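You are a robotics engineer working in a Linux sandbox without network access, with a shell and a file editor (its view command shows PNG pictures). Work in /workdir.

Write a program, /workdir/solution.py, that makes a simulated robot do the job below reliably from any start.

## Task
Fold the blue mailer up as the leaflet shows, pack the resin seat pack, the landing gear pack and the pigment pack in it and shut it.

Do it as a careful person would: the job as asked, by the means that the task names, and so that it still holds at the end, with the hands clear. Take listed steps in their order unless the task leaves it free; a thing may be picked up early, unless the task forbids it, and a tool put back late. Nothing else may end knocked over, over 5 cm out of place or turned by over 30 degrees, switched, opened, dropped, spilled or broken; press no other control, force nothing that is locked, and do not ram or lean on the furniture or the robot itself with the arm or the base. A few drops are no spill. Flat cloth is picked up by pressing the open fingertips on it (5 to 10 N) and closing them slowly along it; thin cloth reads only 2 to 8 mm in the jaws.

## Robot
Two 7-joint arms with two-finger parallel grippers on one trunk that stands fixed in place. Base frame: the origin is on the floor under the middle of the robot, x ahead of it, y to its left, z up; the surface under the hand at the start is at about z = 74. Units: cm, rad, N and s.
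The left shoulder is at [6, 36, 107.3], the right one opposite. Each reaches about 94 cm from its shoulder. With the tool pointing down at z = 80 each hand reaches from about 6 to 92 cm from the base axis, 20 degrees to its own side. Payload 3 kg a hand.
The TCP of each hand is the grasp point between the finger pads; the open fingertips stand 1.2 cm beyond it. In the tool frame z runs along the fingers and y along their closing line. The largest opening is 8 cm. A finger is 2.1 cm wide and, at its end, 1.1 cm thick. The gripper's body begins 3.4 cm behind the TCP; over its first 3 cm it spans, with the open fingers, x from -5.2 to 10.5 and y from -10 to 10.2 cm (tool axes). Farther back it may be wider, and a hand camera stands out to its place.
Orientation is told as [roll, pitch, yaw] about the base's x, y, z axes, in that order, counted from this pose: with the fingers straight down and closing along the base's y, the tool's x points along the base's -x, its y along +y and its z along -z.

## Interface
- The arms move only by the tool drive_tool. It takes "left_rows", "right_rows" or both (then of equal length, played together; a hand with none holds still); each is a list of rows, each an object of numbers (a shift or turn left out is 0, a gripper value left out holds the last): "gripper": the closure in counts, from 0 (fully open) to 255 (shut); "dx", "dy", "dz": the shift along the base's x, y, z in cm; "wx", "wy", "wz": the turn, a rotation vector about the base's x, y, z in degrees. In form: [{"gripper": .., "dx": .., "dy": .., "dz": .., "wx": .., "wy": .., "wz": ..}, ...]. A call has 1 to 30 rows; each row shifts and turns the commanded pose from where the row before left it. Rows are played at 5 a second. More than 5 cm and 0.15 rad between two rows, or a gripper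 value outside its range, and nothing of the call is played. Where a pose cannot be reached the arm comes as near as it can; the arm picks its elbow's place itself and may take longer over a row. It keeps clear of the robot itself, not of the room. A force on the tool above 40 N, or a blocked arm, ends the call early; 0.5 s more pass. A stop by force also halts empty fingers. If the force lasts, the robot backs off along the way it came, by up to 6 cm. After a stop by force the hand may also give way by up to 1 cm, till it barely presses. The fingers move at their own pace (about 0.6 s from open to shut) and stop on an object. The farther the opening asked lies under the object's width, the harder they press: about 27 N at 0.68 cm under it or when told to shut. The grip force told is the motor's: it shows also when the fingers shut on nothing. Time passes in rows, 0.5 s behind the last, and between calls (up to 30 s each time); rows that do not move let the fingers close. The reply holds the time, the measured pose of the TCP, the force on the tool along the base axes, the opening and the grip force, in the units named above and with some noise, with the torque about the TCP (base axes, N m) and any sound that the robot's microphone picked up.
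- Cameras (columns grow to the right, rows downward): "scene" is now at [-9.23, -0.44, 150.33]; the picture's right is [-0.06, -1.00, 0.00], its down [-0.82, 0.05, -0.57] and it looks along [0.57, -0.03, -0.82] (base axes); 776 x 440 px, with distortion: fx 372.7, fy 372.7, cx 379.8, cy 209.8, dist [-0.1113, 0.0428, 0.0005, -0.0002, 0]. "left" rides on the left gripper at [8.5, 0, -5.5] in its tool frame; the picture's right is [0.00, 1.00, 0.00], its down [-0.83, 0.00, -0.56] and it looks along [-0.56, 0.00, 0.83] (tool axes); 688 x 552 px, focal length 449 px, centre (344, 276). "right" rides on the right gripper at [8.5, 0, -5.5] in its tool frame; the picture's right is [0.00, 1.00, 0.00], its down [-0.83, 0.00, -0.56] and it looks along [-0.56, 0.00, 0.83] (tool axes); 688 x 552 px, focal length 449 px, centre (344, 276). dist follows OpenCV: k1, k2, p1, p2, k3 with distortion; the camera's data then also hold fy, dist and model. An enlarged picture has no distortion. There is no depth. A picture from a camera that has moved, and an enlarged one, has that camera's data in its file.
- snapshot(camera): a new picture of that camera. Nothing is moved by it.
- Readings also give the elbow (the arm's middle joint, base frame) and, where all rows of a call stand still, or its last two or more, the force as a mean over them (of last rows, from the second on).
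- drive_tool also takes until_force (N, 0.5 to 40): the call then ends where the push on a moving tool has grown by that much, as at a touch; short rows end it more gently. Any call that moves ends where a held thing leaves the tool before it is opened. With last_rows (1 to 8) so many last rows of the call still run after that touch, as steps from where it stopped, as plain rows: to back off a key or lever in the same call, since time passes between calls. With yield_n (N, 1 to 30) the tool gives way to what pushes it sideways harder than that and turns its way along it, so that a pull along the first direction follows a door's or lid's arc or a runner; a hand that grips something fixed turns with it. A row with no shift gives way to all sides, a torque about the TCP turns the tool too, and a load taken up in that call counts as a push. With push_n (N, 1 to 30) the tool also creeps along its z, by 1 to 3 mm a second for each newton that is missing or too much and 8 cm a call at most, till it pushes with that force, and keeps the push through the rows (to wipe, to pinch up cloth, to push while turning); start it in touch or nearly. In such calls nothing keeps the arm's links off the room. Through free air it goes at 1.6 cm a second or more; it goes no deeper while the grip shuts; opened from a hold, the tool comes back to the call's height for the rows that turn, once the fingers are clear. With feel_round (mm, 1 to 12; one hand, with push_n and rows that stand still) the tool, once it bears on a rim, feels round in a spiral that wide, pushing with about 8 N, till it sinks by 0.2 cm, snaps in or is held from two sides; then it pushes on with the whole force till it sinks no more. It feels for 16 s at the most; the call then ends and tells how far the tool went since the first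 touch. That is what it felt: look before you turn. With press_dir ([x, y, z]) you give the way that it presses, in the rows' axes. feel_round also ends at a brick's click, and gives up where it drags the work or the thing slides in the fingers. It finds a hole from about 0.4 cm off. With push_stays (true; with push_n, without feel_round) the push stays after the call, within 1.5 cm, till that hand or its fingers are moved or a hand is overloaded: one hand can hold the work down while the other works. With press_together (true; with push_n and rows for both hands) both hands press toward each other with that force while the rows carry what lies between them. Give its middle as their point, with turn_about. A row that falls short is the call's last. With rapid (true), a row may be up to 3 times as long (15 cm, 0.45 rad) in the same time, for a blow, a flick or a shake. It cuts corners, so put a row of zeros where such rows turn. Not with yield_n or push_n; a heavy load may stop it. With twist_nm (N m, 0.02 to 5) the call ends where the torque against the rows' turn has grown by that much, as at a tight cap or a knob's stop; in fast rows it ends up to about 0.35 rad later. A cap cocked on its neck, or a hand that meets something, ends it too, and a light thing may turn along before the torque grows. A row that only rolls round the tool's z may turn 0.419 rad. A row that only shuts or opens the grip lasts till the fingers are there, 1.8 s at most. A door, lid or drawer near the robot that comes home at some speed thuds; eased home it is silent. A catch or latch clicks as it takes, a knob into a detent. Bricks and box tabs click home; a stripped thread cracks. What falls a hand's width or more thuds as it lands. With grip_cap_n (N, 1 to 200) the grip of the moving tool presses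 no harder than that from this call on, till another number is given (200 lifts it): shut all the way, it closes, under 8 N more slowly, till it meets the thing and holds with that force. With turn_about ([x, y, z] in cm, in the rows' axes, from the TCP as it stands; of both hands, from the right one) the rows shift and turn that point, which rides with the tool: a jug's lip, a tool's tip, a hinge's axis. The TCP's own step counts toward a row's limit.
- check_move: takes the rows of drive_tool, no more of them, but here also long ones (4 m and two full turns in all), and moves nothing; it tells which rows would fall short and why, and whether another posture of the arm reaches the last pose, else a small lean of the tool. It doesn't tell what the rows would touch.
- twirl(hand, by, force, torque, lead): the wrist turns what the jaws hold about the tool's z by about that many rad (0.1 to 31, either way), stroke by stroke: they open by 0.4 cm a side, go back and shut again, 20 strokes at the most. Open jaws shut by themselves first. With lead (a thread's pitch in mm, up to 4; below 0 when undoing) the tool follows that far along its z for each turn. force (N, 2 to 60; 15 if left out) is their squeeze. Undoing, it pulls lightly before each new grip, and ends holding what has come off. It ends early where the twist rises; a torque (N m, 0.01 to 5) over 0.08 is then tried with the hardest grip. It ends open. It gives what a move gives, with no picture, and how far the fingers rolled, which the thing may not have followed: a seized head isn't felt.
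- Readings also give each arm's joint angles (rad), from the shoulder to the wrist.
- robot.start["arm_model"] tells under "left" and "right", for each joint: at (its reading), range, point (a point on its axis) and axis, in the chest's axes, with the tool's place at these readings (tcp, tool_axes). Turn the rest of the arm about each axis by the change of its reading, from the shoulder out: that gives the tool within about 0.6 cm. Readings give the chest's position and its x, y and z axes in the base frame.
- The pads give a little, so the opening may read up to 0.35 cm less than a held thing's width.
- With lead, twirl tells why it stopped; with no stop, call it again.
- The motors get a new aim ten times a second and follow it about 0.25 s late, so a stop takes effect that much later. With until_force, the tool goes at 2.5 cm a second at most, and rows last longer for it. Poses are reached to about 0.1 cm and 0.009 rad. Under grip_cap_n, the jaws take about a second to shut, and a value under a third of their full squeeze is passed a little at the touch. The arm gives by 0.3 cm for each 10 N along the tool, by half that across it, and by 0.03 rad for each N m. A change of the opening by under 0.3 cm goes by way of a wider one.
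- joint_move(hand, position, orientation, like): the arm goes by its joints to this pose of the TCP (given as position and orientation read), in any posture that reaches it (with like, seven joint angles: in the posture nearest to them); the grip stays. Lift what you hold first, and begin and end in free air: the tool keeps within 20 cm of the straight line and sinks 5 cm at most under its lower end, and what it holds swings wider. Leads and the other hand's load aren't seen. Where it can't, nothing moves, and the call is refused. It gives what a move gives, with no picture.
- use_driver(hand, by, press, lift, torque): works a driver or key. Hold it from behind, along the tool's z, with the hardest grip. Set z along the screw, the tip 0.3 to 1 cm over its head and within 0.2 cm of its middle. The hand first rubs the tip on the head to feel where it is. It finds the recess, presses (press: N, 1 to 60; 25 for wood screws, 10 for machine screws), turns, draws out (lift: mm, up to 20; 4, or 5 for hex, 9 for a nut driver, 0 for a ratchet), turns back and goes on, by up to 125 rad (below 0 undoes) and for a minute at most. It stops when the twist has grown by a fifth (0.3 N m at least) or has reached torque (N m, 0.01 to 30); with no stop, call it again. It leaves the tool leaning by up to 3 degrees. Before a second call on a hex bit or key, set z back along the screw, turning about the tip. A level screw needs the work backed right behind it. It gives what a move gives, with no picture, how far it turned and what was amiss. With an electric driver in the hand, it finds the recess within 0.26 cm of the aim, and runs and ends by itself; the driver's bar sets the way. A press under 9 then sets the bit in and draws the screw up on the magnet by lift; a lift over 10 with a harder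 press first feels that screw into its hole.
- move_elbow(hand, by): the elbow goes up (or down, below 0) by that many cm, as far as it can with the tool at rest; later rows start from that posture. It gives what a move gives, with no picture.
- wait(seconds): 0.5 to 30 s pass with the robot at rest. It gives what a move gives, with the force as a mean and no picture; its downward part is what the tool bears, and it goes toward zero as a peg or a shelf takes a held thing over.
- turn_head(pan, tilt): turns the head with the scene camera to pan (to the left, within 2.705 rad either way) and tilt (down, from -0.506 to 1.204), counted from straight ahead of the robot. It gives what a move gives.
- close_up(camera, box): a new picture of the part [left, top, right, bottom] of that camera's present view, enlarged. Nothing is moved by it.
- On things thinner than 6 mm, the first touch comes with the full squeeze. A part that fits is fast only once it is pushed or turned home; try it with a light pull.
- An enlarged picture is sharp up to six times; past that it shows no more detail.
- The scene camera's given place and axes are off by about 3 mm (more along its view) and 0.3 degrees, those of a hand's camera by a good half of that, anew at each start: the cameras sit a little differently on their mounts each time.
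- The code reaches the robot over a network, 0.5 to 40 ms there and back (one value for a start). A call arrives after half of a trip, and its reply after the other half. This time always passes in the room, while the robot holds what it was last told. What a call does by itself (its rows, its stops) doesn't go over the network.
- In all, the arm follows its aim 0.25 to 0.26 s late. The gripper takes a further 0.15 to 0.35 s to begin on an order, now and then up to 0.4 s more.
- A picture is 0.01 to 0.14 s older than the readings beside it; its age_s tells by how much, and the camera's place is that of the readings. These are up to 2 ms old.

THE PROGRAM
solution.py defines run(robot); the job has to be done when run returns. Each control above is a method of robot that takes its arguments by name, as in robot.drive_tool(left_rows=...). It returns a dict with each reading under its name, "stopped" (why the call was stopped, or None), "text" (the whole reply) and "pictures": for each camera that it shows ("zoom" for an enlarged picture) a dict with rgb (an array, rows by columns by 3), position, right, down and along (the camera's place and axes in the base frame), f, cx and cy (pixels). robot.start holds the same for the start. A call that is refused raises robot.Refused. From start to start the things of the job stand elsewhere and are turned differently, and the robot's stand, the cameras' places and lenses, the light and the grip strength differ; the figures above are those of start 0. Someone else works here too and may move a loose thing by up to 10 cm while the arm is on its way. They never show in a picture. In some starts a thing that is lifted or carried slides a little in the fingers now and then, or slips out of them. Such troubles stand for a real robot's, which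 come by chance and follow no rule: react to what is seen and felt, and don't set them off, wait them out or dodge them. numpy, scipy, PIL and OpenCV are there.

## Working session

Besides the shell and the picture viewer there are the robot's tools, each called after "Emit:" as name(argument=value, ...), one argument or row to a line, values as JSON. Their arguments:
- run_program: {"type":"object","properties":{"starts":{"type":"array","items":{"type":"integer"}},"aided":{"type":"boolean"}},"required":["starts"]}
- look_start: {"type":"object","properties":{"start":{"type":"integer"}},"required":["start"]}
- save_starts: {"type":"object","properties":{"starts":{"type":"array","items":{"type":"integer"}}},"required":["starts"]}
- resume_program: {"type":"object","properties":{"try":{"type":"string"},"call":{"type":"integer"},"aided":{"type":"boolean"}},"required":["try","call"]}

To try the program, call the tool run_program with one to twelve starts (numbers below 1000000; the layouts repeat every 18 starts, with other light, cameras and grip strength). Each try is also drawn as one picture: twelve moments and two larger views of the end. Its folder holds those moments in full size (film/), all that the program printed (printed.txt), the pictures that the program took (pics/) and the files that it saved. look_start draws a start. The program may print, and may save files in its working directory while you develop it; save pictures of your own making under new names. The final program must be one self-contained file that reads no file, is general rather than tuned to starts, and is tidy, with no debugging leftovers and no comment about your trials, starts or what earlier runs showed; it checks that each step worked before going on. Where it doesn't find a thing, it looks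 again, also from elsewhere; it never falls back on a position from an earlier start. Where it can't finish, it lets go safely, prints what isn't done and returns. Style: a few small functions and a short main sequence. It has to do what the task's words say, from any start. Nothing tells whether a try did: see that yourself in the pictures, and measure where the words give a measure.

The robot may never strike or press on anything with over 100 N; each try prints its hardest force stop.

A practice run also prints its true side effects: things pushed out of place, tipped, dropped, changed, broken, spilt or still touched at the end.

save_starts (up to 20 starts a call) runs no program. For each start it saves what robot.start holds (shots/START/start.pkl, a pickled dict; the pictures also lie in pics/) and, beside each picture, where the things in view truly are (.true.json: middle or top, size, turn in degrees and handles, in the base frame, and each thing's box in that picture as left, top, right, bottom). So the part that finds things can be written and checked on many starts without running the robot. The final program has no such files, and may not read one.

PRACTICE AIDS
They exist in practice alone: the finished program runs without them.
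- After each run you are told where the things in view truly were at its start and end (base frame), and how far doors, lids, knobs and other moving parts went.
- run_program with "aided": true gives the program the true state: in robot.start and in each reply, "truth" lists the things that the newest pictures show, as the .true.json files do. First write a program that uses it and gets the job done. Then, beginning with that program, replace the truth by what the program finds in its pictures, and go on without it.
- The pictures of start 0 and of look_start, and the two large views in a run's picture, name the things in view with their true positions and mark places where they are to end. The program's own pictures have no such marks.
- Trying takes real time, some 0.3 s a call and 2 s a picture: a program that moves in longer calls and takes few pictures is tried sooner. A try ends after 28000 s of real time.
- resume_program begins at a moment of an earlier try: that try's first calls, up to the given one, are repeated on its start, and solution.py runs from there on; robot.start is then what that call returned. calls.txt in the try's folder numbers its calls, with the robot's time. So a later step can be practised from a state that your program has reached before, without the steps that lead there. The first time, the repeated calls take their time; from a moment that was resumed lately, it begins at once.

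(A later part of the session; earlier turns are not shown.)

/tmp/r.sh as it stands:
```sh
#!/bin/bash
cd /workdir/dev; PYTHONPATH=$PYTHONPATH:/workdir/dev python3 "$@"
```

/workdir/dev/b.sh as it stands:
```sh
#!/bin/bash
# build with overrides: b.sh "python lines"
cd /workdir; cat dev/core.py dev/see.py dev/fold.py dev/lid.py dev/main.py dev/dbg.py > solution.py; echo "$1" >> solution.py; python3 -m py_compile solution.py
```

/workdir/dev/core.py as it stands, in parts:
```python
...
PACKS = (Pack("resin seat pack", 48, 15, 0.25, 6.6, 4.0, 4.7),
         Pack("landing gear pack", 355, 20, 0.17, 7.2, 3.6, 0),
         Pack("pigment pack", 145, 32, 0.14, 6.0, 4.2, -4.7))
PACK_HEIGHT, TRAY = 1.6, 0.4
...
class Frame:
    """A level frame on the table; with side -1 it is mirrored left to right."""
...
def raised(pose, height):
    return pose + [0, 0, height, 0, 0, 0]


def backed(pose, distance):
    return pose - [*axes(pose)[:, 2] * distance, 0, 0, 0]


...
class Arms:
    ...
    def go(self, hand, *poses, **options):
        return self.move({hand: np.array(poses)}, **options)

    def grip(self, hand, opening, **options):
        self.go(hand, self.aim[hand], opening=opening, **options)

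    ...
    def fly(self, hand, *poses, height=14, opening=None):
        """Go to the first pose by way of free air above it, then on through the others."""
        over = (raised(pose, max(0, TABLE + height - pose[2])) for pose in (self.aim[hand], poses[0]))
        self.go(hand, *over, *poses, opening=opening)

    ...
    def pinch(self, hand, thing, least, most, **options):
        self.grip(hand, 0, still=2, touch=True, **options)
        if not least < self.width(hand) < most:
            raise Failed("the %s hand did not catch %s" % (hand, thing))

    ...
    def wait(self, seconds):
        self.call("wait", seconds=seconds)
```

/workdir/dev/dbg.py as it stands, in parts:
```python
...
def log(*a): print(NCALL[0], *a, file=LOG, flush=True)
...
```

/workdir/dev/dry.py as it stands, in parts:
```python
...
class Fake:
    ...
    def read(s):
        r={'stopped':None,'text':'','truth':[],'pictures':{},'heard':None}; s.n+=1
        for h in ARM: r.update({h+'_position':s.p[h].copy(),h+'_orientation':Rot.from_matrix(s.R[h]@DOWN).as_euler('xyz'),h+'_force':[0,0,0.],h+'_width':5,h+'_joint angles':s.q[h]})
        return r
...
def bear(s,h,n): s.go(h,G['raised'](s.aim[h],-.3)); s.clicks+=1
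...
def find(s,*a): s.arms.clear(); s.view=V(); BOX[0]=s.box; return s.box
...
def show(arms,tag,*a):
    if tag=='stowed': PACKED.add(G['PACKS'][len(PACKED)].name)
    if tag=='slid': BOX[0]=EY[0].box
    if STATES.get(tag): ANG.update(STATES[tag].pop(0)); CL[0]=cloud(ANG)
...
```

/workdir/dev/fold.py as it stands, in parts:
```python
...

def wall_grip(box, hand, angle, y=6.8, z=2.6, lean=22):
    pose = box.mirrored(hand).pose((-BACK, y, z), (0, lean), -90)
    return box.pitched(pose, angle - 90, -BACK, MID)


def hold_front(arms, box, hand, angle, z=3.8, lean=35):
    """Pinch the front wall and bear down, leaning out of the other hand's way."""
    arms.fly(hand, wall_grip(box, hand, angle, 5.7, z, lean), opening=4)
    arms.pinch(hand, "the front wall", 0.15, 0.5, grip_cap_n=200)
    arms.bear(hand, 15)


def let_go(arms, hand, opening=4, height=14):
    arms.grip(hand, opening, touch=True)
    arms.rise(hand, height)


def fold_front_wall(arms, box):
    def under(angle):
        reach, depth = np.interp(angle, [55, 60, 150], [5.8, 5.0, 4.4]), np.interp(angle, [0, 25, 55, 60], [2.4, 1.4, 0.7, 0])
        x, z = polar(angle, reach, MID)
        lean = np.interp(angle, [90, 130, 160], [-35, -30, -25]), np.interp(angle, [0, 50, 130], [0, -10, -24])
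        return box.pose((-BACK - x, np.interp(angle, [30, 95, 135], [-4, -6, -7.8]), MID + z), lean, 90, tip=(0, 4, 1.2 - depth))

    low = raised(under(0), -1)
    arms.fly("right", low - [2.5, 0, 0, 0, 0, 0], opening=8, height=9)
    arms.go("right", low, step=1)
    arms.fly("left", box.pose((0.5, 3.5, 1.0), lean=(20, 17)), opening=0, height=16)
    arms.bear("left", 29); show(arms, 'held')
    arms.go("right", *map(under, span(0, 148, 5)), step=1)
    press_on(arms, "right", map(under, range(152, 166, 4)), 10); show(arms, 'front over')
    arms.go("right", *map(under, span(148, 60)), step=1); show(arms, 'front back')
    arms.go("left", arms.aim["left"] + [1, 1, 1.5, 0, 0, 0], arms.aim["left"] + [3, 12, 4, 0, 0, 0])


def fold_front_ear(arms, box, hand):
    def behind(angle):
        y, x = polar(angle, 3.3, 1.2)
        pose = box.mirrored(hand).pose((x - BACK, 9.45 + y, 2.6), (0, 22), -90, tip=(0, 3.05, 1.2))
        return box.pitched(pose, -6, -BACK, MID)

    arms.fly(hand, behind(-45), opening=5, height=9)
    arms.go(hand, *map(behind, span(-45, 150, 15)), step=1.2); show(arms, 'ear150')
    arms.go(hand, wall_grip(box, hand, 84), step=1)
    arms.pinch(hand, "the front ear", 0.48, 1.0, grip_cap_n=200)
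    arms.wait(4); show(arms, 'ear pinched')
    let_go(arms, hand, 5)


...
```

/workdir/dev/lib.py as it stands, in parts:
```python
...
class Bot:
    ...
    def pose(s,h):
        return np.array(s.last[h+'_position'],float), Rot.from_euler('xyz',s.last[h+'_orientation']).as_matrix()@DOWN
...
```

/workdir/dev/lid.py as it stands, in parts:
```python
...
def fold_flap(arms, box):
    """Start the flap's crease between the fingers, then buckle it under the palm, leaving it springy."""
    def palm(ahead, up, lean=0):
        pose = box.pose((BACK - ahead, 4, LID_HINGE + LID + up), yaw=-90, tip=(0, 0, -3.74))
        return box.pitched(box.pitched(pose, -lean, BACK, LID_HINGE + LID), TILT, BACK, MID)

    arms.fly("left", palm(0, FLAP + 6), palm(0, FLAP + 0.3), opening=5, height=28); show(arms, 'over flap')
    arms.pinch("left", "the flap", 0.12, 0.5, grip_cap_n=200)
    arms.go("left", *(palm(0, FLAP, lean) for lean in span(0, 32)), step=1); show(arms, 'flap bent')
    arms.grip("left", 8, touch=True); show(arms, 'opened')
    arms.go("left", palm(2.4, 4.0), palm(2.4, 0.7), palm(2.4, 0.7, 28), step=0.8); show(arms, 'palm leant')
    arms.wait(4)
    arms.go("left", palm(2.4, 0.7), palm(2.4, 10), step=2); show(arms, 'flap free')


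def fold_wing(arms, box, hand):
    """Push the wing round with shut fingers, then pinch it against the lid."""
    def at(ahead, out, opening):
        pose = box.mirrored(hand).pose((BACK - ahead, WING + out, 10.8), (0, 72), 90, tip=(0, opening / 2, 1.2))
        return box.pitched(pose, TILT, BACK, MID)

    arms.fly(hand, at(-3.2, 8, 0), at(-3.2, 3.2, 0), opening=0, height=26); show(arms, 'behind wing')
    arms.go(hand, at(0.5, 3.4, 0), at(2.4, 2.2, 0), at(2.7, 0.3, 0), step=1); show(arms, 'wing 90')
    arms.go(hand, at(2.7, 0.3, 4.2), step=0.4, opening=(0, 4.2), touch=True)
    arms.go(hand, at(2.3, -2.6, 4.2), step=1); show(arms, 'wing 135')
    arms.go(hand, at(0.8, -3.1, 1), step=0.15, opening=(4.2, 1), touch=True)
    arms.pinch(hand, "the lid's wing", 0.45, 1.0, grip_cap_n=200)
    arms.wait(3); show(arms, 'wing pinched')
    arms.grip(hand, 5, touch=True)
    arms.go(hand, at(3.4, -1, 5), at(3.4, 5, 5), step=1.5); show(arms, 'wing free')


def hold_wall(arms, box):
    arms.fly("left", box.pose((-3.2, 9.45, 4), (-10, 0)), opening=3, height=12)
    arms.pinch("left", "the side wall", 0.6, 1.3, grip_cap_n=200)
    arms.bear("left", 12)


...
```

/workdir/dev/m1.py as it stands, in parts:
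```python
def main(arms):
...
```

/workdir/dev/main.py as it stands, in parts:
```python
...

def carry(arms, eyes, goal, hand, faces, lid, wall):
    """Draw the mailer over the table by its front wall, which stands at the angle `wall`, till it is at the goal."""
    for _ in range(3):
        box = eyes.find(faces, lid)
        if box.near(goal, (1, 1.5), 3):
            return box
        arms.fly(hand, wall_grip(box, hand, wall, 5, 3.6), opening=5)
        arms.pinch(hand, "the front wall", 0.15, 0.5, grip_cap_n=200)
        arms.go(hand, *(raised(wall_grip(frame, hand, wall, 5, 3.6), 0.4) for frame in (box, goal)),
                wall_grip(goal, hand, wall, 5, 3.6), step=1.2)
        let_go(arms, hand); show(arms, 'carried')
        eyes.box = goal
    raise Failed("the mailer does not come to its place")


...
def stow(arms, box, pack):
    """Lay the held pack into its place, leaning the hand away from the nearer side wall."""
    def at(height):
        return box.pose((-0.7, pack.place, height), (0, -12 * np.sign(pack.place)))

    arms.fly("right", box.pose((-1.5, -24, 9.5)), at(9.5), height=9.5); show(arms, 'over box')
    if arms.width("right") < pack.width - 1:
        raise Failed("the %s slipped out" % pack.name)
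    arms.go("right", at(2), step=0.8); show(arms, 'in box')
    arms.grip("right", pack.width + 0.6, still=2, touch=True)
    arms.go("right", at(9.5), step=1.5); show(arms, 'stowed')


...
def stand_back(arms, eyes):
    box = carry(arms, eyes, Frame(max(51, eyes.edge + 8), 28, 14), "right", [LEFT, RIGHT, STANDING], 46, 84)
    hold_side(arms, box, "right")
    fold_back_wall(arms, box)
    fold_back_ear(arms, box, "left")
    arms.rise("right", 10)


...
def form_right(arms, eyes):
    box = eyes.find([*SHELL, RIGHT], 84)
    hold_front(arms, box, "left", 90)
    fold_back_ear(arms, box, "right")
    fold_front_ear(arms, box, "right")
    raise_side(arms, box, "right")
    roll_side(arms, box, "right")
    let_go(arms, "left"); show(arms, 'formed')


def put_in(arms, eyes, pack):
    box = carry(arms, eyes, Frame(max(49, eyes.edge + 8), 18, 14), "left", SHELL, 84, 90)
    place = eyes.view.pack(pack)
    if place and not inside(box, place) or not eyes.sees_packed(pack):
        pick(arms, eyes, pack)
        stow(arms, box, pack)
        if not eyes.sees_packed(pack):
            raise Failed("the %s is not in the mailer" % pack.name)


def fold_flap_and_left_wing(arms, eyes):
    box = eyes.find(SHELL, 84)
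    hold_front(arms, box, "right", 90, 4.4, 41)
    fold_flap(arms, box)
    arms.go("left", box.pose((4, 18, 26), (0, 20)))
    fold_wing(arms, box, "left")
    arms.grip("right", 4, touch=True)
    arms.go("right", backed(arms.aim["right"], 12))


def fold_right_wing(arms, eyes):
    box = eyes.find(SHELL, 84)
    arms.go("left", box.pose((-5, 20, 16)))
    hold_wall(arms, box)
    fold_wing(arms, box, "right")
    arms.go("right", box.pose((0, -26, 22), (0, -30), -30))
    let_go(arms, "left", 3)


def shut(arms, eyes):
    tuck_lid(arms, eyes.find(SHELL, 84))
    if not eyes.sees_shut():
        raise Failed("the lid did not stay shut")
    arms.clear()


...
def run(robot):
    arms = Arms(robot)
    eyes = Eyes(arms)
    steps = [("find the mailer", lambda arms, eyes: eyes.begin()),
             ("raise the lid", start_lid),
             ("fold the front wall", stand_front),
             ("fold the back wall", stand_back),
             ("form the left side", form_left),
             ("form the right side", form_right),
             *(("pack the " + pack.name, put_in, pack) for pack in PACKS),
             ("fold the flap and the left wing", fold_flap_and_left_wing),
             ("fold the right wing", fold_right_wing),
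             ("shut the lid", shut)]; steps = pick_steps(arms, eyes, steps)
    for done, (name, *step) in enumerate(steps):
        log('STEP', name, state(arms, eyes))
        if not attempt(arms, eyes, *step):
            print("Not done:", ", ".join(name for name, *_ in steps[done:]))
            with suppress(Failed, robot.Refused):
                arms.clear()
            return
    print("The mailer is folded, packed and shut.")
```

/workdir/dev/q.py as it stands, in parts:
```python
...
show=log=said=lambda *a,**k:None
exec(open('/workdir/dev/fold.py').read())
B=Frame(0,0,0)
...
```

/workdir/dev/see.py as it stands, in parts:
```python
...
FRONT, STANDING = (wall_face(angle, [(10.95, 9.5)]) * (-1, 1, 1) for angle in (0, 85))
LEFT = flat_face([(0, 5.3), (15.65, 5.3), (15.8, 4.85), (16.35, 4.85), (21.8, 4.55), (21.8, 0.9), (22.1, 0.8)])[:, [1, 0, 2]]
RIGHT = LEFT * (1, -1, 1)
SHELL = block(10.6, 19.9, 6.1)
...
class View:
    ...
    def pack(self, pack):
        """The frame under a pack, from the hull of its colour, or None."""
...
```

```bash
cd /workdir; cat runs/083*/log.txt | sed 's/Lt=8. //;s/Rt=8. //;s/, 74\.[12]\]/]/;s/\. /,/g;s/  */ /g;s/\.\]/]/g;s/-0\([],]\)/0\1/g;s/, /,/g;s/\[ /[/g;s/array//' | cut -c1-190
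```

```text
0 STEP find the mailer [[0.0,0.0,0.0,0.0,0.0,0.0],None,None,None,{'left': [0.195,-0.195,0.113,2.414,0.028,0.923,0.288],'right': [0.173,-0.145,0.106,2.505,0.021,0.78,0.264]}]
6 find 22 [53.02 16.63 7.28] 0.98 ('err',([-0.28,0.13,0.28]))
13 find 0 [53.03 16.62 7.27] 0.98 ('err',([-0.27,0.12,0.27]))
13 cal [-0.06 -0.09 0.22 -0.07 -0.19 0.2 0.04 0.2 -0.46 0.01 0.14 0.05] ('err',([0.06,-0.11,0.19])) ['0.98','0.99','0.97']
13 edge 39.6
13 STEP raise the lid [[0.038,0.203,-0.457,0.015,0.143,0.052],[53.36,16.39,7.19],39.6,[201,107,558,311],{'left': [0.195,-0.195,0.113,2.414,0.028,0.923,0.288],'right': [0.173,-0.145,0.106,2.5
14 find 0 [53.35 16.4 7.19] 0.97 ('err',([0.05,-0.1 ,0.19]))
19 tips down | | [53.3,16.5] -83.0 0 FL [-1,0,0] FR [0,1,0] w 0.00 0.01
23 slid | | [50.1,21.0] -87.0 0 FL [0,1,0] FR [3,-5,6] w 0.00 0.01
29 find 0 [49.56 21.47 1.27] 0.99 ('err',([0.06,-0.13,0.27]))
34 tips down | | [49.5,21.6] -89.0 0 FL [-1,0,2] FR [0,-1,2] w 0.00 0.01
38 slid | | [45.6,21.7] -90.0 0 FL [0,0,5] FR [3,1,2] w 0.00 0.01
44 find 0 [45.6 21.59 -0.41] 0.98 ('err',([0,,-0.11,-0.41]))
54 held | F=-3 | [45.6,21.7] -90.0 0 FL [0,0,0] FR [-4,-1,23] w 0.00 6.53
56 rocked | F=-10 | [45.4,21.7,75.1] -90.0 8 FL [-1,-1,0] FR [-1,1,8] w 0.00 6.57
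58 under | F=-8 Lw=-3 | [45.4,21.6,75.2] -91.0 9 FL [1,2,0] FR [-3,0,8] w 0.00 6.59
60 down | B=10 F=-3 lid=7 | [45.5,21.6] -91.0 0 FL [0,1,1] FR [-6,-7,27] w 0.00 6.56
63 lid up | B=89 F=-3 lid=9 | [45.6,21.5] -92.0 0 FL [2,0,1] FR [-5,-6,24] w 0.00 6.55
65 lid rest | B=46 F=-3 | [45.6,21.6] -92.0 0 FL [0,1,0] FR [-3,-5,25] w 0.00 6.55
72 find 0 [45.51 21.34 -1.36] 0.97 ('err',([0.01,-0.06,-0.36]))
72 lid angle 46
72 STEP fold the front wall [[0.038,0.203,-0.457,0.015,0.143,0.052],[45.51,21.34,-1.36],39.6,[201,107,558,311],{'left': [0.195,-0.195,0.113,2.414,0.028,0.923,0.288],'right': [0.173,-0.145,0.
73 find 0 [45.49 21.31 -1.47] 0.96 ('err',([-0.01,-0.09,-0.47]))
81 held | B=45 | [45.6,21.4] -91.0 0 FL [-3,5,26] FR [-3,-1,-4] w 0.00 7.96
84 [-3.4 1.5 10.8]
85 [-2.5 3.9 13.8]
87 front over | B=45 F=145 Lfe=-24 Rfe=-24 | [46.0,21.2] -89.0 0 FL [2,0,23] FR [-2,5,11] w 0.00 7.94
89 front back | B=45 F=86 | [46.0,21.2] -89.0 0 FL [0,1,25] FR [0,0,-1] w 0.00 7.94
90 STEP fold the back wall [[0.038,0.203,-0.457,0.015,0.143,0.052],[45.49,21.31,-1.47],39.6,[201,107,558,311],{'left': [0.195,-0.195,0.113,2.414,0.028,0.923,0.288],'right': [0.173,-0.145,0.1
95 find 0 [46.21 21.55 0.19] 0.98 ('err',([0.11,-0.05,0.19]))
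101 carried | B=43 F=84 | [50.9,28.1] -76.0 0 FL [-1,0,0] FR [-1,0,0] w 0.00 3.97
104 find 0 [51.03 28.05 14.03] 0.98 ('err',([0.13,-0.05,0.03]))
116 behind | B=43 F=84 | [51.0,28.2] -76.0 0 FL [0,-1,0] FR [-8,-5,26] w 0.00 6.36
118 back132 | B=127 F=84 lid=7 | [51.0,28.2] -76.0 0 FL [0,0,0] FR [-8,-4,26] w 0.00 6.41
120 slid | B=134 F=84 | [51.0,28.2] -76.0 0 FL [0,0,4] FR [-7,-4,27] w 0.00 6.41
121 [4.4 -1.3 3.9]
122 [2.1 1.6 5.9]
123 [2.5 3.5 8.5]
124 [-1,1.6 13.3]
126 pressed | B=147 F=84 Lbe=-26 Rbe=-26 | [51.0,28.2] -76.0 0 FL [0,2,10] FR [-6,-3,26] w 0.00 6.41
128 back rest | B=87 F=84 | [51.0,28.2] -76.0 0 FL [0,1,1] FR [-6,-3,26] w 0.00 6.41
135 be start | | [51.0,28.2] -76.0 0 FL [-1,1,0] FR [-6,-3,26] w 8.01 6.41
137 be170 | B=62 F=84 Lbe=172 | [51.0,28.2] -76.0 0 FL [-1,0,1] FR [-5,-3,26] w 0.91 6.41
143 be out | Lbe=102 | [51.1,28.2] -76.0 0 FL [1,-1,0] FR [-5,-2,26] w 7.93 6.41
144 STEP form the left side [[0.038,0.203,-0.457,0.015,0.143,0.052],[51.03,28.05,14.03],39.6,[201,107,558,311],{'left': [0.195,-0.195,0.113,2.414,0.028,0.923,0.288],'right': [0.173,-0.145,0.
149 find 0 [51.12 28.03 13.84] 1.00 ('err',([0.12,-0.07,-0.16]))
159 ear150 | B=68 F=86 Lbe=102 Lfe=152 | [51.3,28.1] -76.0 0 FL [0,1,1] FR [-3,-1,16] w 5.01 0.25
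163 ear pinched | B=68 F=86 Lbe=102 Lfe=172 | [51.1,28.2] -75.0 0 FL [1,0,9] FR [-3,0,15] w 0.70 0.25
169 lid pushed | B=90 F=86 flap=9 lid=8 | [51.0,28.2,74.3] -75.0 1 FL [3,2,0] FR [-6,-3,15] w 0.00 0.25
171 lid stands | B=87 F=86 Lfe=102 | [51.2,28.2] -76.0 0 FL [2,0,0] FR [0,0,14] w 0.00 0.25
174 lifted | B=86 F=80 Ro=3 | [51.1,27.9,76.5] -76.0 9 FL [0,-1,0] FR [0,0,0] w 0.00 0.24
177 down | B=85 F=86 Lfe=102 Li=5 Lo=10 Lt=6 | [51.2,28.2] -76.0 0 FL [0,1,0] FR [-2,-3,15] w 0.00 0.25
181 side87 | F=86 Lbe=102 Lfe=102 Li=6 Lo=83 Lt=7 | [51.2,28.2] -76.0 0 FL [-1,1,0] FR [-2,-2,15] w 0.00 0.25
185 turned | F=86 Lbe=102 Lfe=102 Li=6 Lo=86 Lt=6 | [51.2,28.3] -76.0 0 FL [0,1,0] FR [-2,-3,15] w 0.00 0.25
189 rolled | B=84 F=90 Lbe=93 Lfe=96 Li=58 Lo=90 Lt=91 Rfe=-10 | [51.3,28.3] -76.0 0 FL [0,0,1] FR [0,-1,12] w 4.36 0.25
192 pinch | B=84 F=90 Lbe=90 Lfe=90 Li=111 Lo=90 Lt=69 Rfe=-10 | [51.3,28.2] -76.0 0 FL [-1,9,4] FR [0,-2,12] w 0.88 0.25
196 HEARD click
199 borne | B=84 F=90 Lbe=90 Lfe=90 Li=92 Lo=90 Rfe=-10 | [51.3,28.2] -76.0 0 FL [-2,8,23] FR [-1,-2,13] w 0.96 0.25
204 shut | F=90 Lbe=90 Lfe=90 Li=87 Lo=90 Lt=92 Rfe=-10 | [51.3,28.2] -76.0 0 FL [0,-1,1] FR [1,-2,12] w 3.03 0.25
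206 STEP form the right side [[0.038,0.203,-0.457,0.015,0.143,0.052],[51.12,28.03,13.84],39.6,[201,107,558,311],{'left': [0.195,-0.195,0.113,2.414,0.028,0.923,0.288],'right': [0.173,-0.145,0
211 find 0 [51.76 28.04 12.79] 0.98 ('err',([0.46,-0.16,-1.21]))
221 be start | F=91 Lbe=90 Lfe=90 Li=87 Lo=90 Lt=92 | [51.8,28.1] -77.0 0 FL [-2,-2,16] FR [0,-1,-1] w 0.28 7.97
223 be170 | B=83 F=90 Lbe=90 Lfe=89 Li=90 Lo=90 Rbe=163 | [52.1,28.2] -76.0 0 FL [0,-2,16] FR [-4,1,2] w 0.28 0.94
228 be out | B=83 F=90 Lbe=90 Lfe=89 Li=94 Lo=90 Rfe=-10 | [52.0,28.1] -77.0 0 FL [0,-1,16] FR [0,0,-1] w 0.28 7.88
231 ear150 | B=83 F=90 Lbe=90 Li=94 Lo=90 Rbe=97 Rfe=154 | [52.0,28.2] -77.0 0 FL [-1,2,17] FR [0,0,0] w 0.28 5.03
235 ear pinched | B=83 F=90 Lbe=90 Li=95 Lo=90 Rbe=97 Rfe=172 | [51.8,27.9,74.3] -79.0 2 FL [-7,0,18] FR [4,2,2] w 0.28 0.76
240 lifted | B=83 F=90 Lbe=90 Li=95 Lo=90 | [51.8,28.2,75.8] -77.0 8 FL [0,0,0] FR [0,0,-1] w 0.30 0.00
243 down | B=83 F=90 Lbe=90 Li=95 Lo=90 Rfe=102 Ri=5 Ro=10 Rt=5 | [51.8,28.1] -77.0 0 FL [-3,-1,16] FR [-1,-1,0] w 0.31 0.00
246 side87 | B=83 F=90 Lbe=90 Li=95 Lo=90 Rbe=97 Rfe=102 Ri=6 Ro=81 Rt=7 | [51.8,28.1] -77.0 0 FL [-3,-1,15] FR [0,0,0] w 0.31 0.00
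248 turned | B=83 F=90 Li=95 Lo=90 Rbe=97 Rfe=102 Ri=5 Ro=84 Rt=5 | [51.8,28.1] -77.0 0 FL [-3,0,15] FR [-1,0,0] w 0.31 0.00
251 rolled | B=83 F=90 Li=95 Lo=90 Rbe=92 Rfe=95 Ri=66 Ro=90 | [51.8,28.2] -77.0 0 FL [-1,0,16] FR [-1,1,1] w 0.30 4.41
256 pinch | B=83 F=90 Li=95 Lo=90 Rbe=90 Rfe=90 Ri=112 Ro=90 Rt=68 | [51.8,28.1] -77.0 0 FL [-1,-1,17] FR [2,-2,1] w 0.30 0.88
261 HEARD click
264 borne | B=83 F=90 Li=95 Lo=90 Rbe=90 Rfe=90 Ri=98 Ro=90 | [51.9,28.2] -77.0 0 FL [-1,-1,14] FR [-3,-8,20] w 0.30 0.95
269 shut | F=90 Li=95 Lo=90 Rbe=90 Rfe=90 Ri=97 Ro=90 | [51.9,28.2] -77.0 0 FL [-3,0,18] FR [0,-1,0] w 0.31 3.03
274 formed | F=90 Lfe=89 Li=95 Lo=90 Rbe=90 Rfe=90 Ri=97 Ro=90 | [51.8,28.2] -77.0 0 FL [-1,0,1] FR [0,0,0] w 3.96 3.03
274 STEP pack the resin seat pack [[0.038,0.203,-0.457,0.015,0.143,0.052],[51.76,28.04,12.79],39.6,[201,107,558,311],{'left': [0.195,-0.195,0.113,2.414,0.028,0.923,0.288],'right': [0.173,-0.
279 find 0 [52.32 28.19 12.5 ] 0.83 ('err',([0.52,-0.01,-0.5 ]))
285 carried | B=83 F=90 Lfe=89 Li=95 Lo=90 Rfe=90 | [49.0,18.1] -76.0 0 FL [0,-1,0] FR [0,0,0] w 3.97 3.03
288 find 0 [49.44 18.08 13.99] 0.83 ('err',([0.44,-0.02,-0.01]))
291 pack [51.87 -32.53 -10.56] [51.83 -32.49 -10.4 ] ('err',([0.07,-0.13,0.44]))
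297 picked | Lfe=89 Li=95 Lo=90 Rfe=90 Ri=97 Ro=90 | [49.0,18.1] -76.0 0 FL [0,0,0] FR [0,0,-1] w 3.97 3.83
299 over box | B=83 F=90 Li=95 Lo=90 Ri=97 Ro=90 | [49.0,18.1] -76.0 0 FL [-1,-1,-1] FR [0,0,0] w 3.97 3.83
301 in box | B=83 F=90 Li=95 Lo=90 Ri=97 Ro=90 | [49.0,18.1] -76.0 0 FL [0,-1,0] FR [0,0,0] w 3.97 3.83
304 stowed | B=83 F=90 Li=95 Lo=90 Ri=97 Ro=90 | [49.0,18.1] -76.0 0 FL [0,-1,-1] FR [0,0,0] w 3.97 4.65
306 packed? [0.91 4.97 0,]
306 STEP pack the landing gear pack [[0.038,0.203,-0.457,0.015,0.143,0.052],[49.44,18.08,13.99],39.6,[201,107,558,311],{'left': [0.195,-0.195,0.113,2.414,0.028,0.923,0.288],'right': [0.173,-
309 find 0 [49.41 18.1 13.76] 0.85 ('err',([0.41,0,,-0.24]))
312 pack [52.85 -25.42 -7.73] [52.84 -25.33 -8.34] ('err',([0.15,-0.12,0.27]))
318 picked | Li=95 Lo=90 Ri=97 Ro=90 | [49.0,18.1] -76.0 0 FL [1,-1,0] FR [0,0,0] w 3.97 3.47
320 over box | B=83 F=90 Li=95 Lo=90 Ri=97 Ro=90 | [49.0,18.1] -76.0 0 FL [0,0,0] FR [-1,-1,0] w 3.97 3.47
322 in box | B=83 F=90 Li=95 Lo=90 Ri=97 Ro=90 | [49.0,18.1] -76.0 0 FL [0,-1,-1] FR [0,0,0] w 3.97 3.47
325 stowed | B=83 F=90 Li=95 Lo=90 Ri=97 Ro=90 | [49.0,18.1] -76.0 0 FL [0,0,0] FR [0,0,0] w 3.97 4.18
327 packed? [0.82 -0.13 0,]
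327 STEP pack the pigment pack [[0.038,0.203,-0.457,0.015,0.143,0.052],[49.41,18.1,13.76],39.6,[201,107,558,311],{'left': [0.195,-0.195,0.113,2.414,0.028,0.923,0.288],'right': [0.173,-0.145,
330 find 0 [49.43 18.1 13.68] 0.84 ('err',([0.43,0,,-0.32]))
333 pack [53.99 -18.28 -5.16] [54.03 -18.22 -6.36] ('err',([0.29,-0.08,-0.16]))
337 picked | B=83 F=90 Lo=90 Ri=97 Ro=90 | [49.0,18.1] -76.0 0 FL [0,0,0] FR [0,0,0] w 3.97 4.11
339 over box | B=83 F=90 Li=95 Lo=90 Ri=97 Ro=90 | [49.0,18.1] -76.0 0 FL [0,0,0] FR [0,0,0] w 3.97 4.11
341 in box | B=83 F=90 Li=95 Lo=90 Ri=97 Ro=90 | [49.1,18.2] -76.0 0 FL [0,-1,0] FR [-2,-2,11] w 3.97 4.08
344 stowed | B=83 F=90 Li=95 Lo=90 Ri=97 Ro=90 | [49.3,17.6] -76.0 0 FL [0,0,0] FR [1,0,1] w 3.97 4.79
346 packed? [0.87 -5.56 0,]
346 STEP fold the flap and the left wing [[0.038,0.203,-0.457,0.015,0.143,0.052],[49.43,18.1,13.68],39.6,[201,107,558,311],{'left': [0.195,-0.195,0.113,2.414,0.028,0.923,0.288],'right': [0.1
349 find 0 [49.73 17.51 13.67] 0.82 ('err',([0.43,-0.09,-0.33]))
356 over flap | B=83 F=90 Rbe=90 Rfe=90 Ri=97 Ro=90 | [49.7,17.6] -76.0 0 FL [0,0,4] FR [-1,-1,14] w 4.98 0.29
359 flap bent | B=83 F=90 Rbe=90 Rfe=90 Ri=97 Ro=90 flap=33 | [49.7,17.6] -76.0 0 FL [1,-3,10] FR [0,-1,14] w 0.24 0.29
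361 opened | B=83 F=90 Rbe=90 Rfe=89 Ri=97 Ro=90 flap=22 lid=3 | [49.7,17.6] -76.0 0 FL [0,1,4] FR [-1,-1,12] w 8.00 0.29
363 palm leant | B=82 F=90 Rbe=90 Rfe=89 Ri=97 Ro=90 flap=116 lid=-3 | [49.7,17.6] -76.0 0 FL [-1,0,2] FR [-1,-1,14] w 8.00 0.29
366 flap free | B=83 F=90 Rbe=90 Rfe=89 Ri=97 Ro=90 flap=67 | [49.7,17.6] -76.0 0 FL [1,0,0] FR [0,0,12] w 8.00 0.29
369 behind wing | B=83 F=90 Lbe=90 Lo=90 Rbe=90 Rfe=89 Ri=97 Ro=90 | [49.7,17.6] -76.0 0 FL [0,0,0] FR [-1,0,12] w 0.01 0.29
372 wing 90 | B=87 F=90 Lbe=90 Li=95 Lo=90 Lw=91 Rbe=90 Rfe=90 Ri=97 Ro=90 flap=67 lid=2 | [49.8,17.6] -77.0 1 FL [1,5,-1] FR [-2,-1,13] w 0.01 0.29
375 wing 135 | B=83 F=90 Li=95 Lo=90 Lw=135 Ri=97 Ro=90 flap=66 lid=-2 | [49.9,17.5] -77.0 0 FL [0,1,1] FR [0,-1,11] w 4.22 0.29
379 wing pinched | B=84 F=90 Li=95 Lo=90 Lw=172 Ri=97 Ro=90 flap=66 | [49.8,17.5] -77.0 0 FL [0,2,-1] FR [-1,-2,11] w 0.62 0.29
382 wing free | B=84 F=90 Li=95 Lo=90 Lw=101 Ri=97 Ro=90 | [49.8,17.5] -77.0 0 FL [0,0,-1] FR [-1,-2,11] w 5.02 0.29
384 STEP fold the right wing [[0.038,0.203,-0.457,0.015,0.143,0.052],[49.73,17.51,13.67],39.6,[201,107,558,311],{'left': [0.195,-0.195,0.113,2.414,0.028,0.923,0.288],'right': [0.173,-0.145,0
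389 find 0 [50.21 17.45 12.96] 0.86 ('err',([0.41,-0.05,-0.04]))
397 behind wing | B=84 F=90 Li=94 Lo=90 Lw=100 Ri=97 Ro=90 | [49.8,17.2] -77.0 0 FL [-1,1,11] FR [0,1,0] w 0.88 0.00
401 wing 90 | F=90 Lfe=90 Li=94 Lo=90 Lw=101 Ri=97 Ro=90 Rw=86 flap=66 | [49.7,17.2,74.3] -77.0 1 FL [0,1,7] FR [0,-2,1] w 0.88 0.00
406 wing 135 | F=90 Lfe=90 Li=93 Lo=90 Lw=100 Ri=97 Rw=139 flap=66 lid=-3 | [49.9,17.4] -76.0 0 FL [-1,1,11] FR [0,-1,1] w 0.89 4.26
412 wing pinched | F=90 Lfe=90 Li=93 Lo=90 Lw=100 Ri=97 Rw=172 flap=66 | [49.9,17.3] -76.0 0 FL [2,2,9] FR [-3,-2,1] w 0.88 0.62
415 wing free | B=83 F=90 Lfe=90 Li=93 Lo=90 Lw=100 Ri=97 Ro=90 Rw=101 | [49.8,17.3] -77.0 0 FL [3,1,6] FR [0,0,-2] w 0.88 5.03
418 STEP shut the lid [[0.038,0.203,-0.457,0.015,0.143,0.052],[50.21,17.45,12.96],39.6,[201,107,558,311],{'left': [0.195,-0.195,0.113,2.414,0.028,0.923,0.288],'right': [0.173,-0.145,0.106,2.
423 find 0 [50.17 17.14 12.9 ] 0.86 ('err',([0.37,-0.06,-0.1 ]))
425 over corner | B=83 Li=93 Lo=90 Lw=100 Ri=97 Ro=90 Rw=101 flap=66 | [49.8,17.2] -77.0 0 FL [0,0,1] FR [0,0,-1] w 4.40 5.03
428 lid 58 | B=91 F=90 Li=93 Lw=100 Ri=97 Ro=90 Rw=101 flap=116 lid=53 | [50.0,17.2] -77.0 0 FL [-2,1,8] FR [-1,1,0] w 4.58 5.03
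432 lid 87 | B=91 F=90 Lfe=90 Li=93 Lw=100 Ri=97 Rw=100 flap=96 lid=83 | [50.1,17.3] -77.0 0 FL [-1,-1,4] FR [0,0,0] w 4.37 5.03
438 lid pressed | B=91 F=89 Lfe=89 Li=93 Lw=100 Ri=97 Rw=100 flap=88 lid=91 | [50.1,17.4] -77.0 0 FL [0,1,9] FR [-1,0,0] w 4.36 5.03
441 lifted | B=91 F=89 Lfe=89 Li=93 Lw=100 Ri=97 Rw=100 flap=88 lid=91 | [50.1,17.4] -77.0 0 FL [0,1,0] FR [0,0,0] w 4.37 5.03
443 shut? [1.36 1.02 -2.79]
```

```bash
cd /workdir
mkdir -p old/v083; cp dev/{core,see,fold,lid,main,dbg}.py old/v083/
cat > /tmp/l.sh <<'E'
#!/bin/bash
cd /workdir; for d in $(ls -d runs/*|tail -${1:-1}); do echo "== $d"; cat $d/log.txt | sed 's/Lt=8. //;s/Rt=8. //;s/, 74\.[12]\]/]/;s/\. /,/g;s/  */ /g;s/\.\]/]/g;s/-0\([],]\)/0\1/g;s/, /,/g;s/\[ /[/g;s/array//;s/\(STEP [a-z ]*\)\[.*/\1/;s/[LR][bf]e=\(89\|90\) //g;s/[LR]o=90 //g;s/F[LR] \[-\?[01],-\?[01],-\?[01]\] //g' | cut -c1-170; done
E
cp /tmp/l.sh /tmp/r.sh dev/
python3 - <<'E'
m=open('/workdir/dev/main.py').read()
def rp(a,b):
    global m
    assert a in m,a
    m=m.replace(a,b)
rp('''def carry(arms, eyes, goal, hand, faces, lid, wall):
    """Draw the mailer over the table by its front wall, which stands at the angle `wall`, till it is at the goal."""
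''','''def carry(arms, eyes, place, faces, lid=84, hand="left", wall=90):
    """Draw the mailer over the table by its front wall, which stands at the angle `wall`, till it is in place."""
    goal = Frame(max(place[0], eyes.edge + 8), *place[1:])
''')
rp('''carry(arms, eyes, Frame(max(51, eyes.edge + 8), 28, 14), "right", [LEFT, RIGHT, STANDING], 46, 84)''','''carry(arms, eyes, (51, 30, 14), [LEFT, RIGHT, STANDING], 46, "right", 84)''')
rp('''eyes.find([*SHELL, RIGHT], 84)''','''carry(arms, eyes, (48, 31, 4), [*SHELL, RIGHT])''')
rp('''carry(arms, eyes, Frame(max(49, eyes.edge + 8), 18, 14), "left", SHELL, 84, 90)''','''carry(arms, eyes, (49, 19, 14), SHELL)''')
rp('''def fold_right_wing(arms, eyes):
    box = eyes.find(SHELL, 84)''','''def fold_right_wing(arms, eyes):
    box = carry(arms, eyes, (48, 28, -4), SHELL)''')
rp("at(2), step=0.8)","at(2.1), step=0.8)")
rp("-12 * np.sign(pack.place)","-2.5 * pack.place")
open('/workdir/dev/main.py','w').write(m)
c=open('/workdir/dev/core.py').read()
c=c.replace("7.2, 3.6, 0)","7.2, 3.6, -4.9)").replace("6.0, 4.2, -4.7)","6.0, 4.2, -0.2)")
open('/workdir/dev/core.py','w').write(c)
l=open('/workdir/dev/lid.py').read()
l=l.replace('''grip_cap_n=200)
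    arms.wait(3); show(arms, 'wing pinched')
''','''grip_cap_n=200)
''')
open('/workdir/dev/lid.py','w').write(l)
E
dev/b.sh ""; (python3 dev/dry.py 3 > /tmp/d1 &  python3 dev/dry.py 14 > /tmp/d2; wait); cat /tmp/d1 /tmp/d2
```

```text
3 bring_to_edge/slide lsing 0.02 @722;
3 stand_back/carry rsing 0.01 @736;
3 stand_back/hold_side rleaf 2.15 @554;
3 stand_back/fold_back_ear lsing 0.18 @590;
3 form_left/fold_front_ear lj 0.08 j4@516;
3 form_left/raise_side rsing 0.19 @618;
3 form_left/roll_side arm -0.43 aa@634;
3 roll_side/let_go arm 0.11 aa@489;
3 form_right/fold_back_ear rsing 0.00 @592;
3 form_right/fold_front_ear rsing 0.05 @517;
3 put_in/pick rsing 0.12 @752;
3 fold_flap_and_left_wing/fold_flap lcard -0.18 body/flap row 16/17@659; lsing 0.08 @663; arm 0.67 aa@663;
3 fold_right_wing/carry lcard -3.44 body/wingL row 17/18@734;
3 carry/let_go lcard -3.26 body/wingL row 0/5@489;
3 fold_right_wing/hold_wall lsing 0.09 @686;
3 fold_right_wing/fold_wing rleaf 0.92 @674;
3 fold_right_wing/let_go lsing 0.10 @488;
3 shut/tuck_lid lsing 0.00 @700;
3 calls 269 time 662
14 bring_to_edge/slide lsing 0.19 @718;
14 stand_back/carry rsing 0.01 @736;
14 stand_back/fold_back_ear lsing 0.20 @590;
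14 form_left/fold_front_ear lj 0.06 j4@516; lsing 0.01 @517;
14 fold_front_ear/let_go lsing 0.04 @488;
14 form_left/raise_side rsing 0.20 @618;
14 form_left/roll_side arm -0.54 aa@634;
14 roll_side/let_go arm -0.09 aa@488;
14 form_left/let_go arm 0.35 aa@489;
14 carry/park arm 1.18 aa@201;
14 form_right/fold_back_ear rsing 0.01 @592;
14 form_right/fold_front_ear rsing 0.05 @517;
14 fold_flap_and_left_wing/fold_flap lcard -0.18 body/flap row 16/17@659; lsing 0.06 @663; arm 0.45 aa@663;
14 fold_right_wing/carry lcard -3.44 body/wingL row 17/18@734;
14 carry/let_go lcard -3.26 body/wingL row 0/5@489;
14 fold_right_wing/hold_wall lsing 0.09 @686;
14 fold_right_wing/let_go lsing 0.10 @488;
14 shut/tuck_lid lsing 0.00 @700;
14 calls 269 time 665
```

```bash
cd /workdir; python3 - <<'E'
m=open('/workdir/dev/main.py').read()
def rp(a,b):
    global m
    assert a in m,a
    m=m.replace(a,b)
a=m.index('def fold_flap_and_left_wing'); b=m.index('def shut(')
m=m[:a]+'''def turn_flap(arms, eyes):
    box = eyes.find(SHELL, 84)
    hold_front(arms, box, "right", 90, 4.4, 41)
    fold_flap(arms, box)
    back_out(arms, "right")


def turn_left_wing(arms, eyes):
    box = carry(arms, eyes, (48, 30, -7), SHELL)
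    hold_front(arms, box, "right", 90, 4.4, 41)
    fold_wing(arms, box, "left")
    back_out(arms, "right")


def turn_right_wing(arms, eyes):
    box = eyes.find(SHELL, 84)
    hold_wall(arms, box)
    fold_wing(arms, box, "right")
    arms.go("right", box.pose((0, -26, 22), (0, -30), -30))
    back_out(arms, "left")


'''+m[b:]
rp('''             ("fold the flap and the left wing", fold_flap_and_left_wing),
             ("fold the right wing", fold_right_wing),''','''             ("fold the flap", turn_flap),
             ("fold the left wing", turn_left_wing),
             ("fold the right wing", turn_right_wing),''')
rp("        let_go(arms, hand); show(arms, 'carried')","        let_go(arms, hand); show(arms, 'carried')")
m=m.replace("back_out(","let_go(").replace('''    let_go(arms, "left")


def shut''','''    let_go(arms, "left", 3)


def shut''')
open('/workdir/dev/main.py','w').write(m)
f=open('/workdir/dev/fold.py').read()
a=f.index('def let_go'); b=f.index('def fold_front_wall')
f=f[:a]+'''def let_go(arms, hand, opening=4):
    arms.grip(hand, opening, touch=True)
    arms.go(hand, backed(arms.aim[hand], 12))


'''+f[b:]
f=f.replace("arms.fly(hand, wall_grip(box, hand, angle, 5.7, z, lean), opening=4)","grip = wall_grip(box, hand, angle, 5.7, z, lean)\n    arms.fly(hand, backed(grip, 6), grip, opening=4)")
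open('/workdir/dev/fold.py','w').write(f)
l=open('/workdir/dev/lid.py').read()
l=l.replace("arms.fly(hand, at(-3.2, 8, 0), at(-3.2, 3.2, 0)","arms.fly(hand, at(-3.2, 6, 0), at(-3.2, 3.2, 0)")
l=l.replace('''    arms.fly("left", box.pose((-3.2, 9.45, 4), (-10, 0)), opening=3, height=12)''','''    arms.fly("left", box.pose((-8, 14, 12), (-10, 0)), box.pose((-3.8, 9.45, 7.5), (-10, 0)),
             box.pose((-3.2, 9.45, 4), (-10, 0)), opening=3, height=12)''')
open('/workdir/dev/lid.py','w').write(l)
E
dev/b.sh ""; (python3 dev/dry.py 3 > /tmp/d1 &  python3 dev/dry.py 8 > /tmp/d2; wait); cat /tmp/d1 /tmp/d2
```

```text
3 bring_to_edge/slide lsing 0.02 @724;
3 stand_back/carry rsing 0.01 @738;
3 stand_back/hold_side rleaf 2.15 @555;
3 stand_back/fold_back_ear lsing 0.18 @591;
3 form_left/fold_front_ear lj 0.08 j4@517;
3 form_left/raise_side rsing 0.22 @619;
3 form_left/roll_side arm -0.87 aa@635;
3 roll_side/let_go arm -0.26 aa@490;
3 form_right/fold_back_ear rsing 0.00 @593;
3 form_right/fold_front_ear rsing 0.05 @518;
3 put_in/pick rsing 0.12 @754;
3 turn_flap/fold_flap lcard -0.18 body/flap row 16/17@660; lsing 0.08 @664; arm 0.66 aa@664;
3 turn_left_wing/carry lcard -2.87 body/flap row 13/18@736;
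3 turn_left_wing/hold_front rsing 0.06 @484;
3 turn_left_wing/let_go rsing 0.01 @490;
3 turn_right_wing/hold_wall lsing 0.01 @688;
3 turn_right_wing/let_go lsing 0.02 @489;
3 shut/tuck_lid lsing 0.01 @702;
3 calls 276 time 678
8 stand_front/fold_front_wall rsing 0.04 @507;
8 fold_front_wall/press_on rsing 0.03 @547;
8 stand_back/carry rsing 0.13 @737;
8 stand_back/fold_back_ear lsing 0.21 @591;
8 form_left/roll_side arm -0.47 aa@635;
8 roll_side/let_go arm 0.12 aa@489;
8 form_right/fold_back_ear rsing 0.21 @593;
8 form_right/fold_front_ear rsing 0.20 @518;
8 form_right/let_go arm 2.29 larm@489;
8 turn_flap/fold_flap lcard -0.18 body/flap row 16/17@660; lsing 0.13 @664; arm 0.74 aa@664;
8 turn_left_wing/carry lcard -2.87 body/flap row 13/18@736;
8 turn_left_wing/hold_front rsing 0.09 @485;
8 turn_left_wing/let_go rsing 0.09 @490;
8 turn_right_wing/hold_wall lsing 0.08 @689;
8 turn_right_wing/let_go lsing 0.08 @489;
8 shut/tuck_lid lsing 0.06 @702;
8 calls 276 time 679
```

```bash
cd /workdir; python3 - <<'E'
f=open('/workdir/dev/fold.py').read()
a=f.index('def hold_front'); b=f.index('def let_go')
f=f[:a]+'''def take_front(arms, hand, grip):
    arms.fly(hand, backed(grip, 14), grip, opening=4)
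    arms.pinch(hand, "the front wall", 0.15, 0.5, grip_cap_n=200)


def hold_front(arms, box, hand, *grip):
    take_front(arms, hand, wall_grip(box, hand, *grip))
    arms.bear(hand, 15)


'''+f[b:]
f=f.replace('''def wall_grip(box, hand, angle, y=6.8, z=2.6, lean=22):
''','''def wall_grip(box, hand, angle, y=5.7, z=3.8, lean=35):
    """The grip on the front wall, which stands at that angle; the hand leans out of the other's way."""
''').replace("wall_grip(box, hand, 84), step=1)","wall_grip(box, hand, 84, 6.8, 2.6, 22), step=1)")
open('/workdir/dev/fold.py','w').write(f)
m=open('/workdir/dev/main.py').read()
a=m.index('        arms.fly(hand, wall_grip(box, hand, wall, 5'); b=m.index("        let_go(arms, hand); show(arms, 'carried')")
m=m[:a]+'''        here, there = (wall_grip(frame, hand, wall) for frame in (box, goal))
        take_front(arms, hand, here)
        arms.go(hand, raised(here, 0.4), raised(there, 0.4), there, step=1.2)
'''+m[b:]
m=m.replace("90, 4.4, 41)","90, 5.7, 4.4, 41)")
open('/workdir/dev/main.py','w').write(m)
E
dev/b.sh ""; (python3 dev/dry.py 3 > /tmp/d1 &  python3 dev/dry.py 7 > /tmp/d2; wait); cat /tmp/d1 /tmp/d2 | grep -v "^[0-9]* [a-z_/]* [lr]sing [^;]*;$"
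```

```text
3 stand_back/hold_side rleaf 2.15 @558;
3 form_left/fold_front_ear lj 0.08 j4@520;
3 form_left/roll_side arm -1.37 aa@638;
3 roll_side/let_go arm -0.76 aa@493;
3 turn_flap/fold_flap lcard -0.18 body/flap row 16/17@663; lsing 0.08 @667; arm 0.63 aa@667;
3 calls 276 time 683
7 bring_to_edge/slide lsing 0.00 @727; rleaf 1.48 @723;
7 form_left/fold_front_ear lj 0.05 j4@520; lsing 0.00 @521;
7 form_left/roll_side arm -2.20 aa@638;
7 roll_side/let_go arm -1.79 aa@492;
7 form_left/let_go arm 1.94 aa@493;
7 put_in/pick rsing 0.22 @756; rleaf 1.12 @756;
7 put_in/stow rleaf 1.68 @765;
7 turn_flap/fold_flap lcard -0.18 body/flap row 16/17@663; lsing 0.06 @667; arm 0.34 aa@667;
7 calls 277 time 694
```

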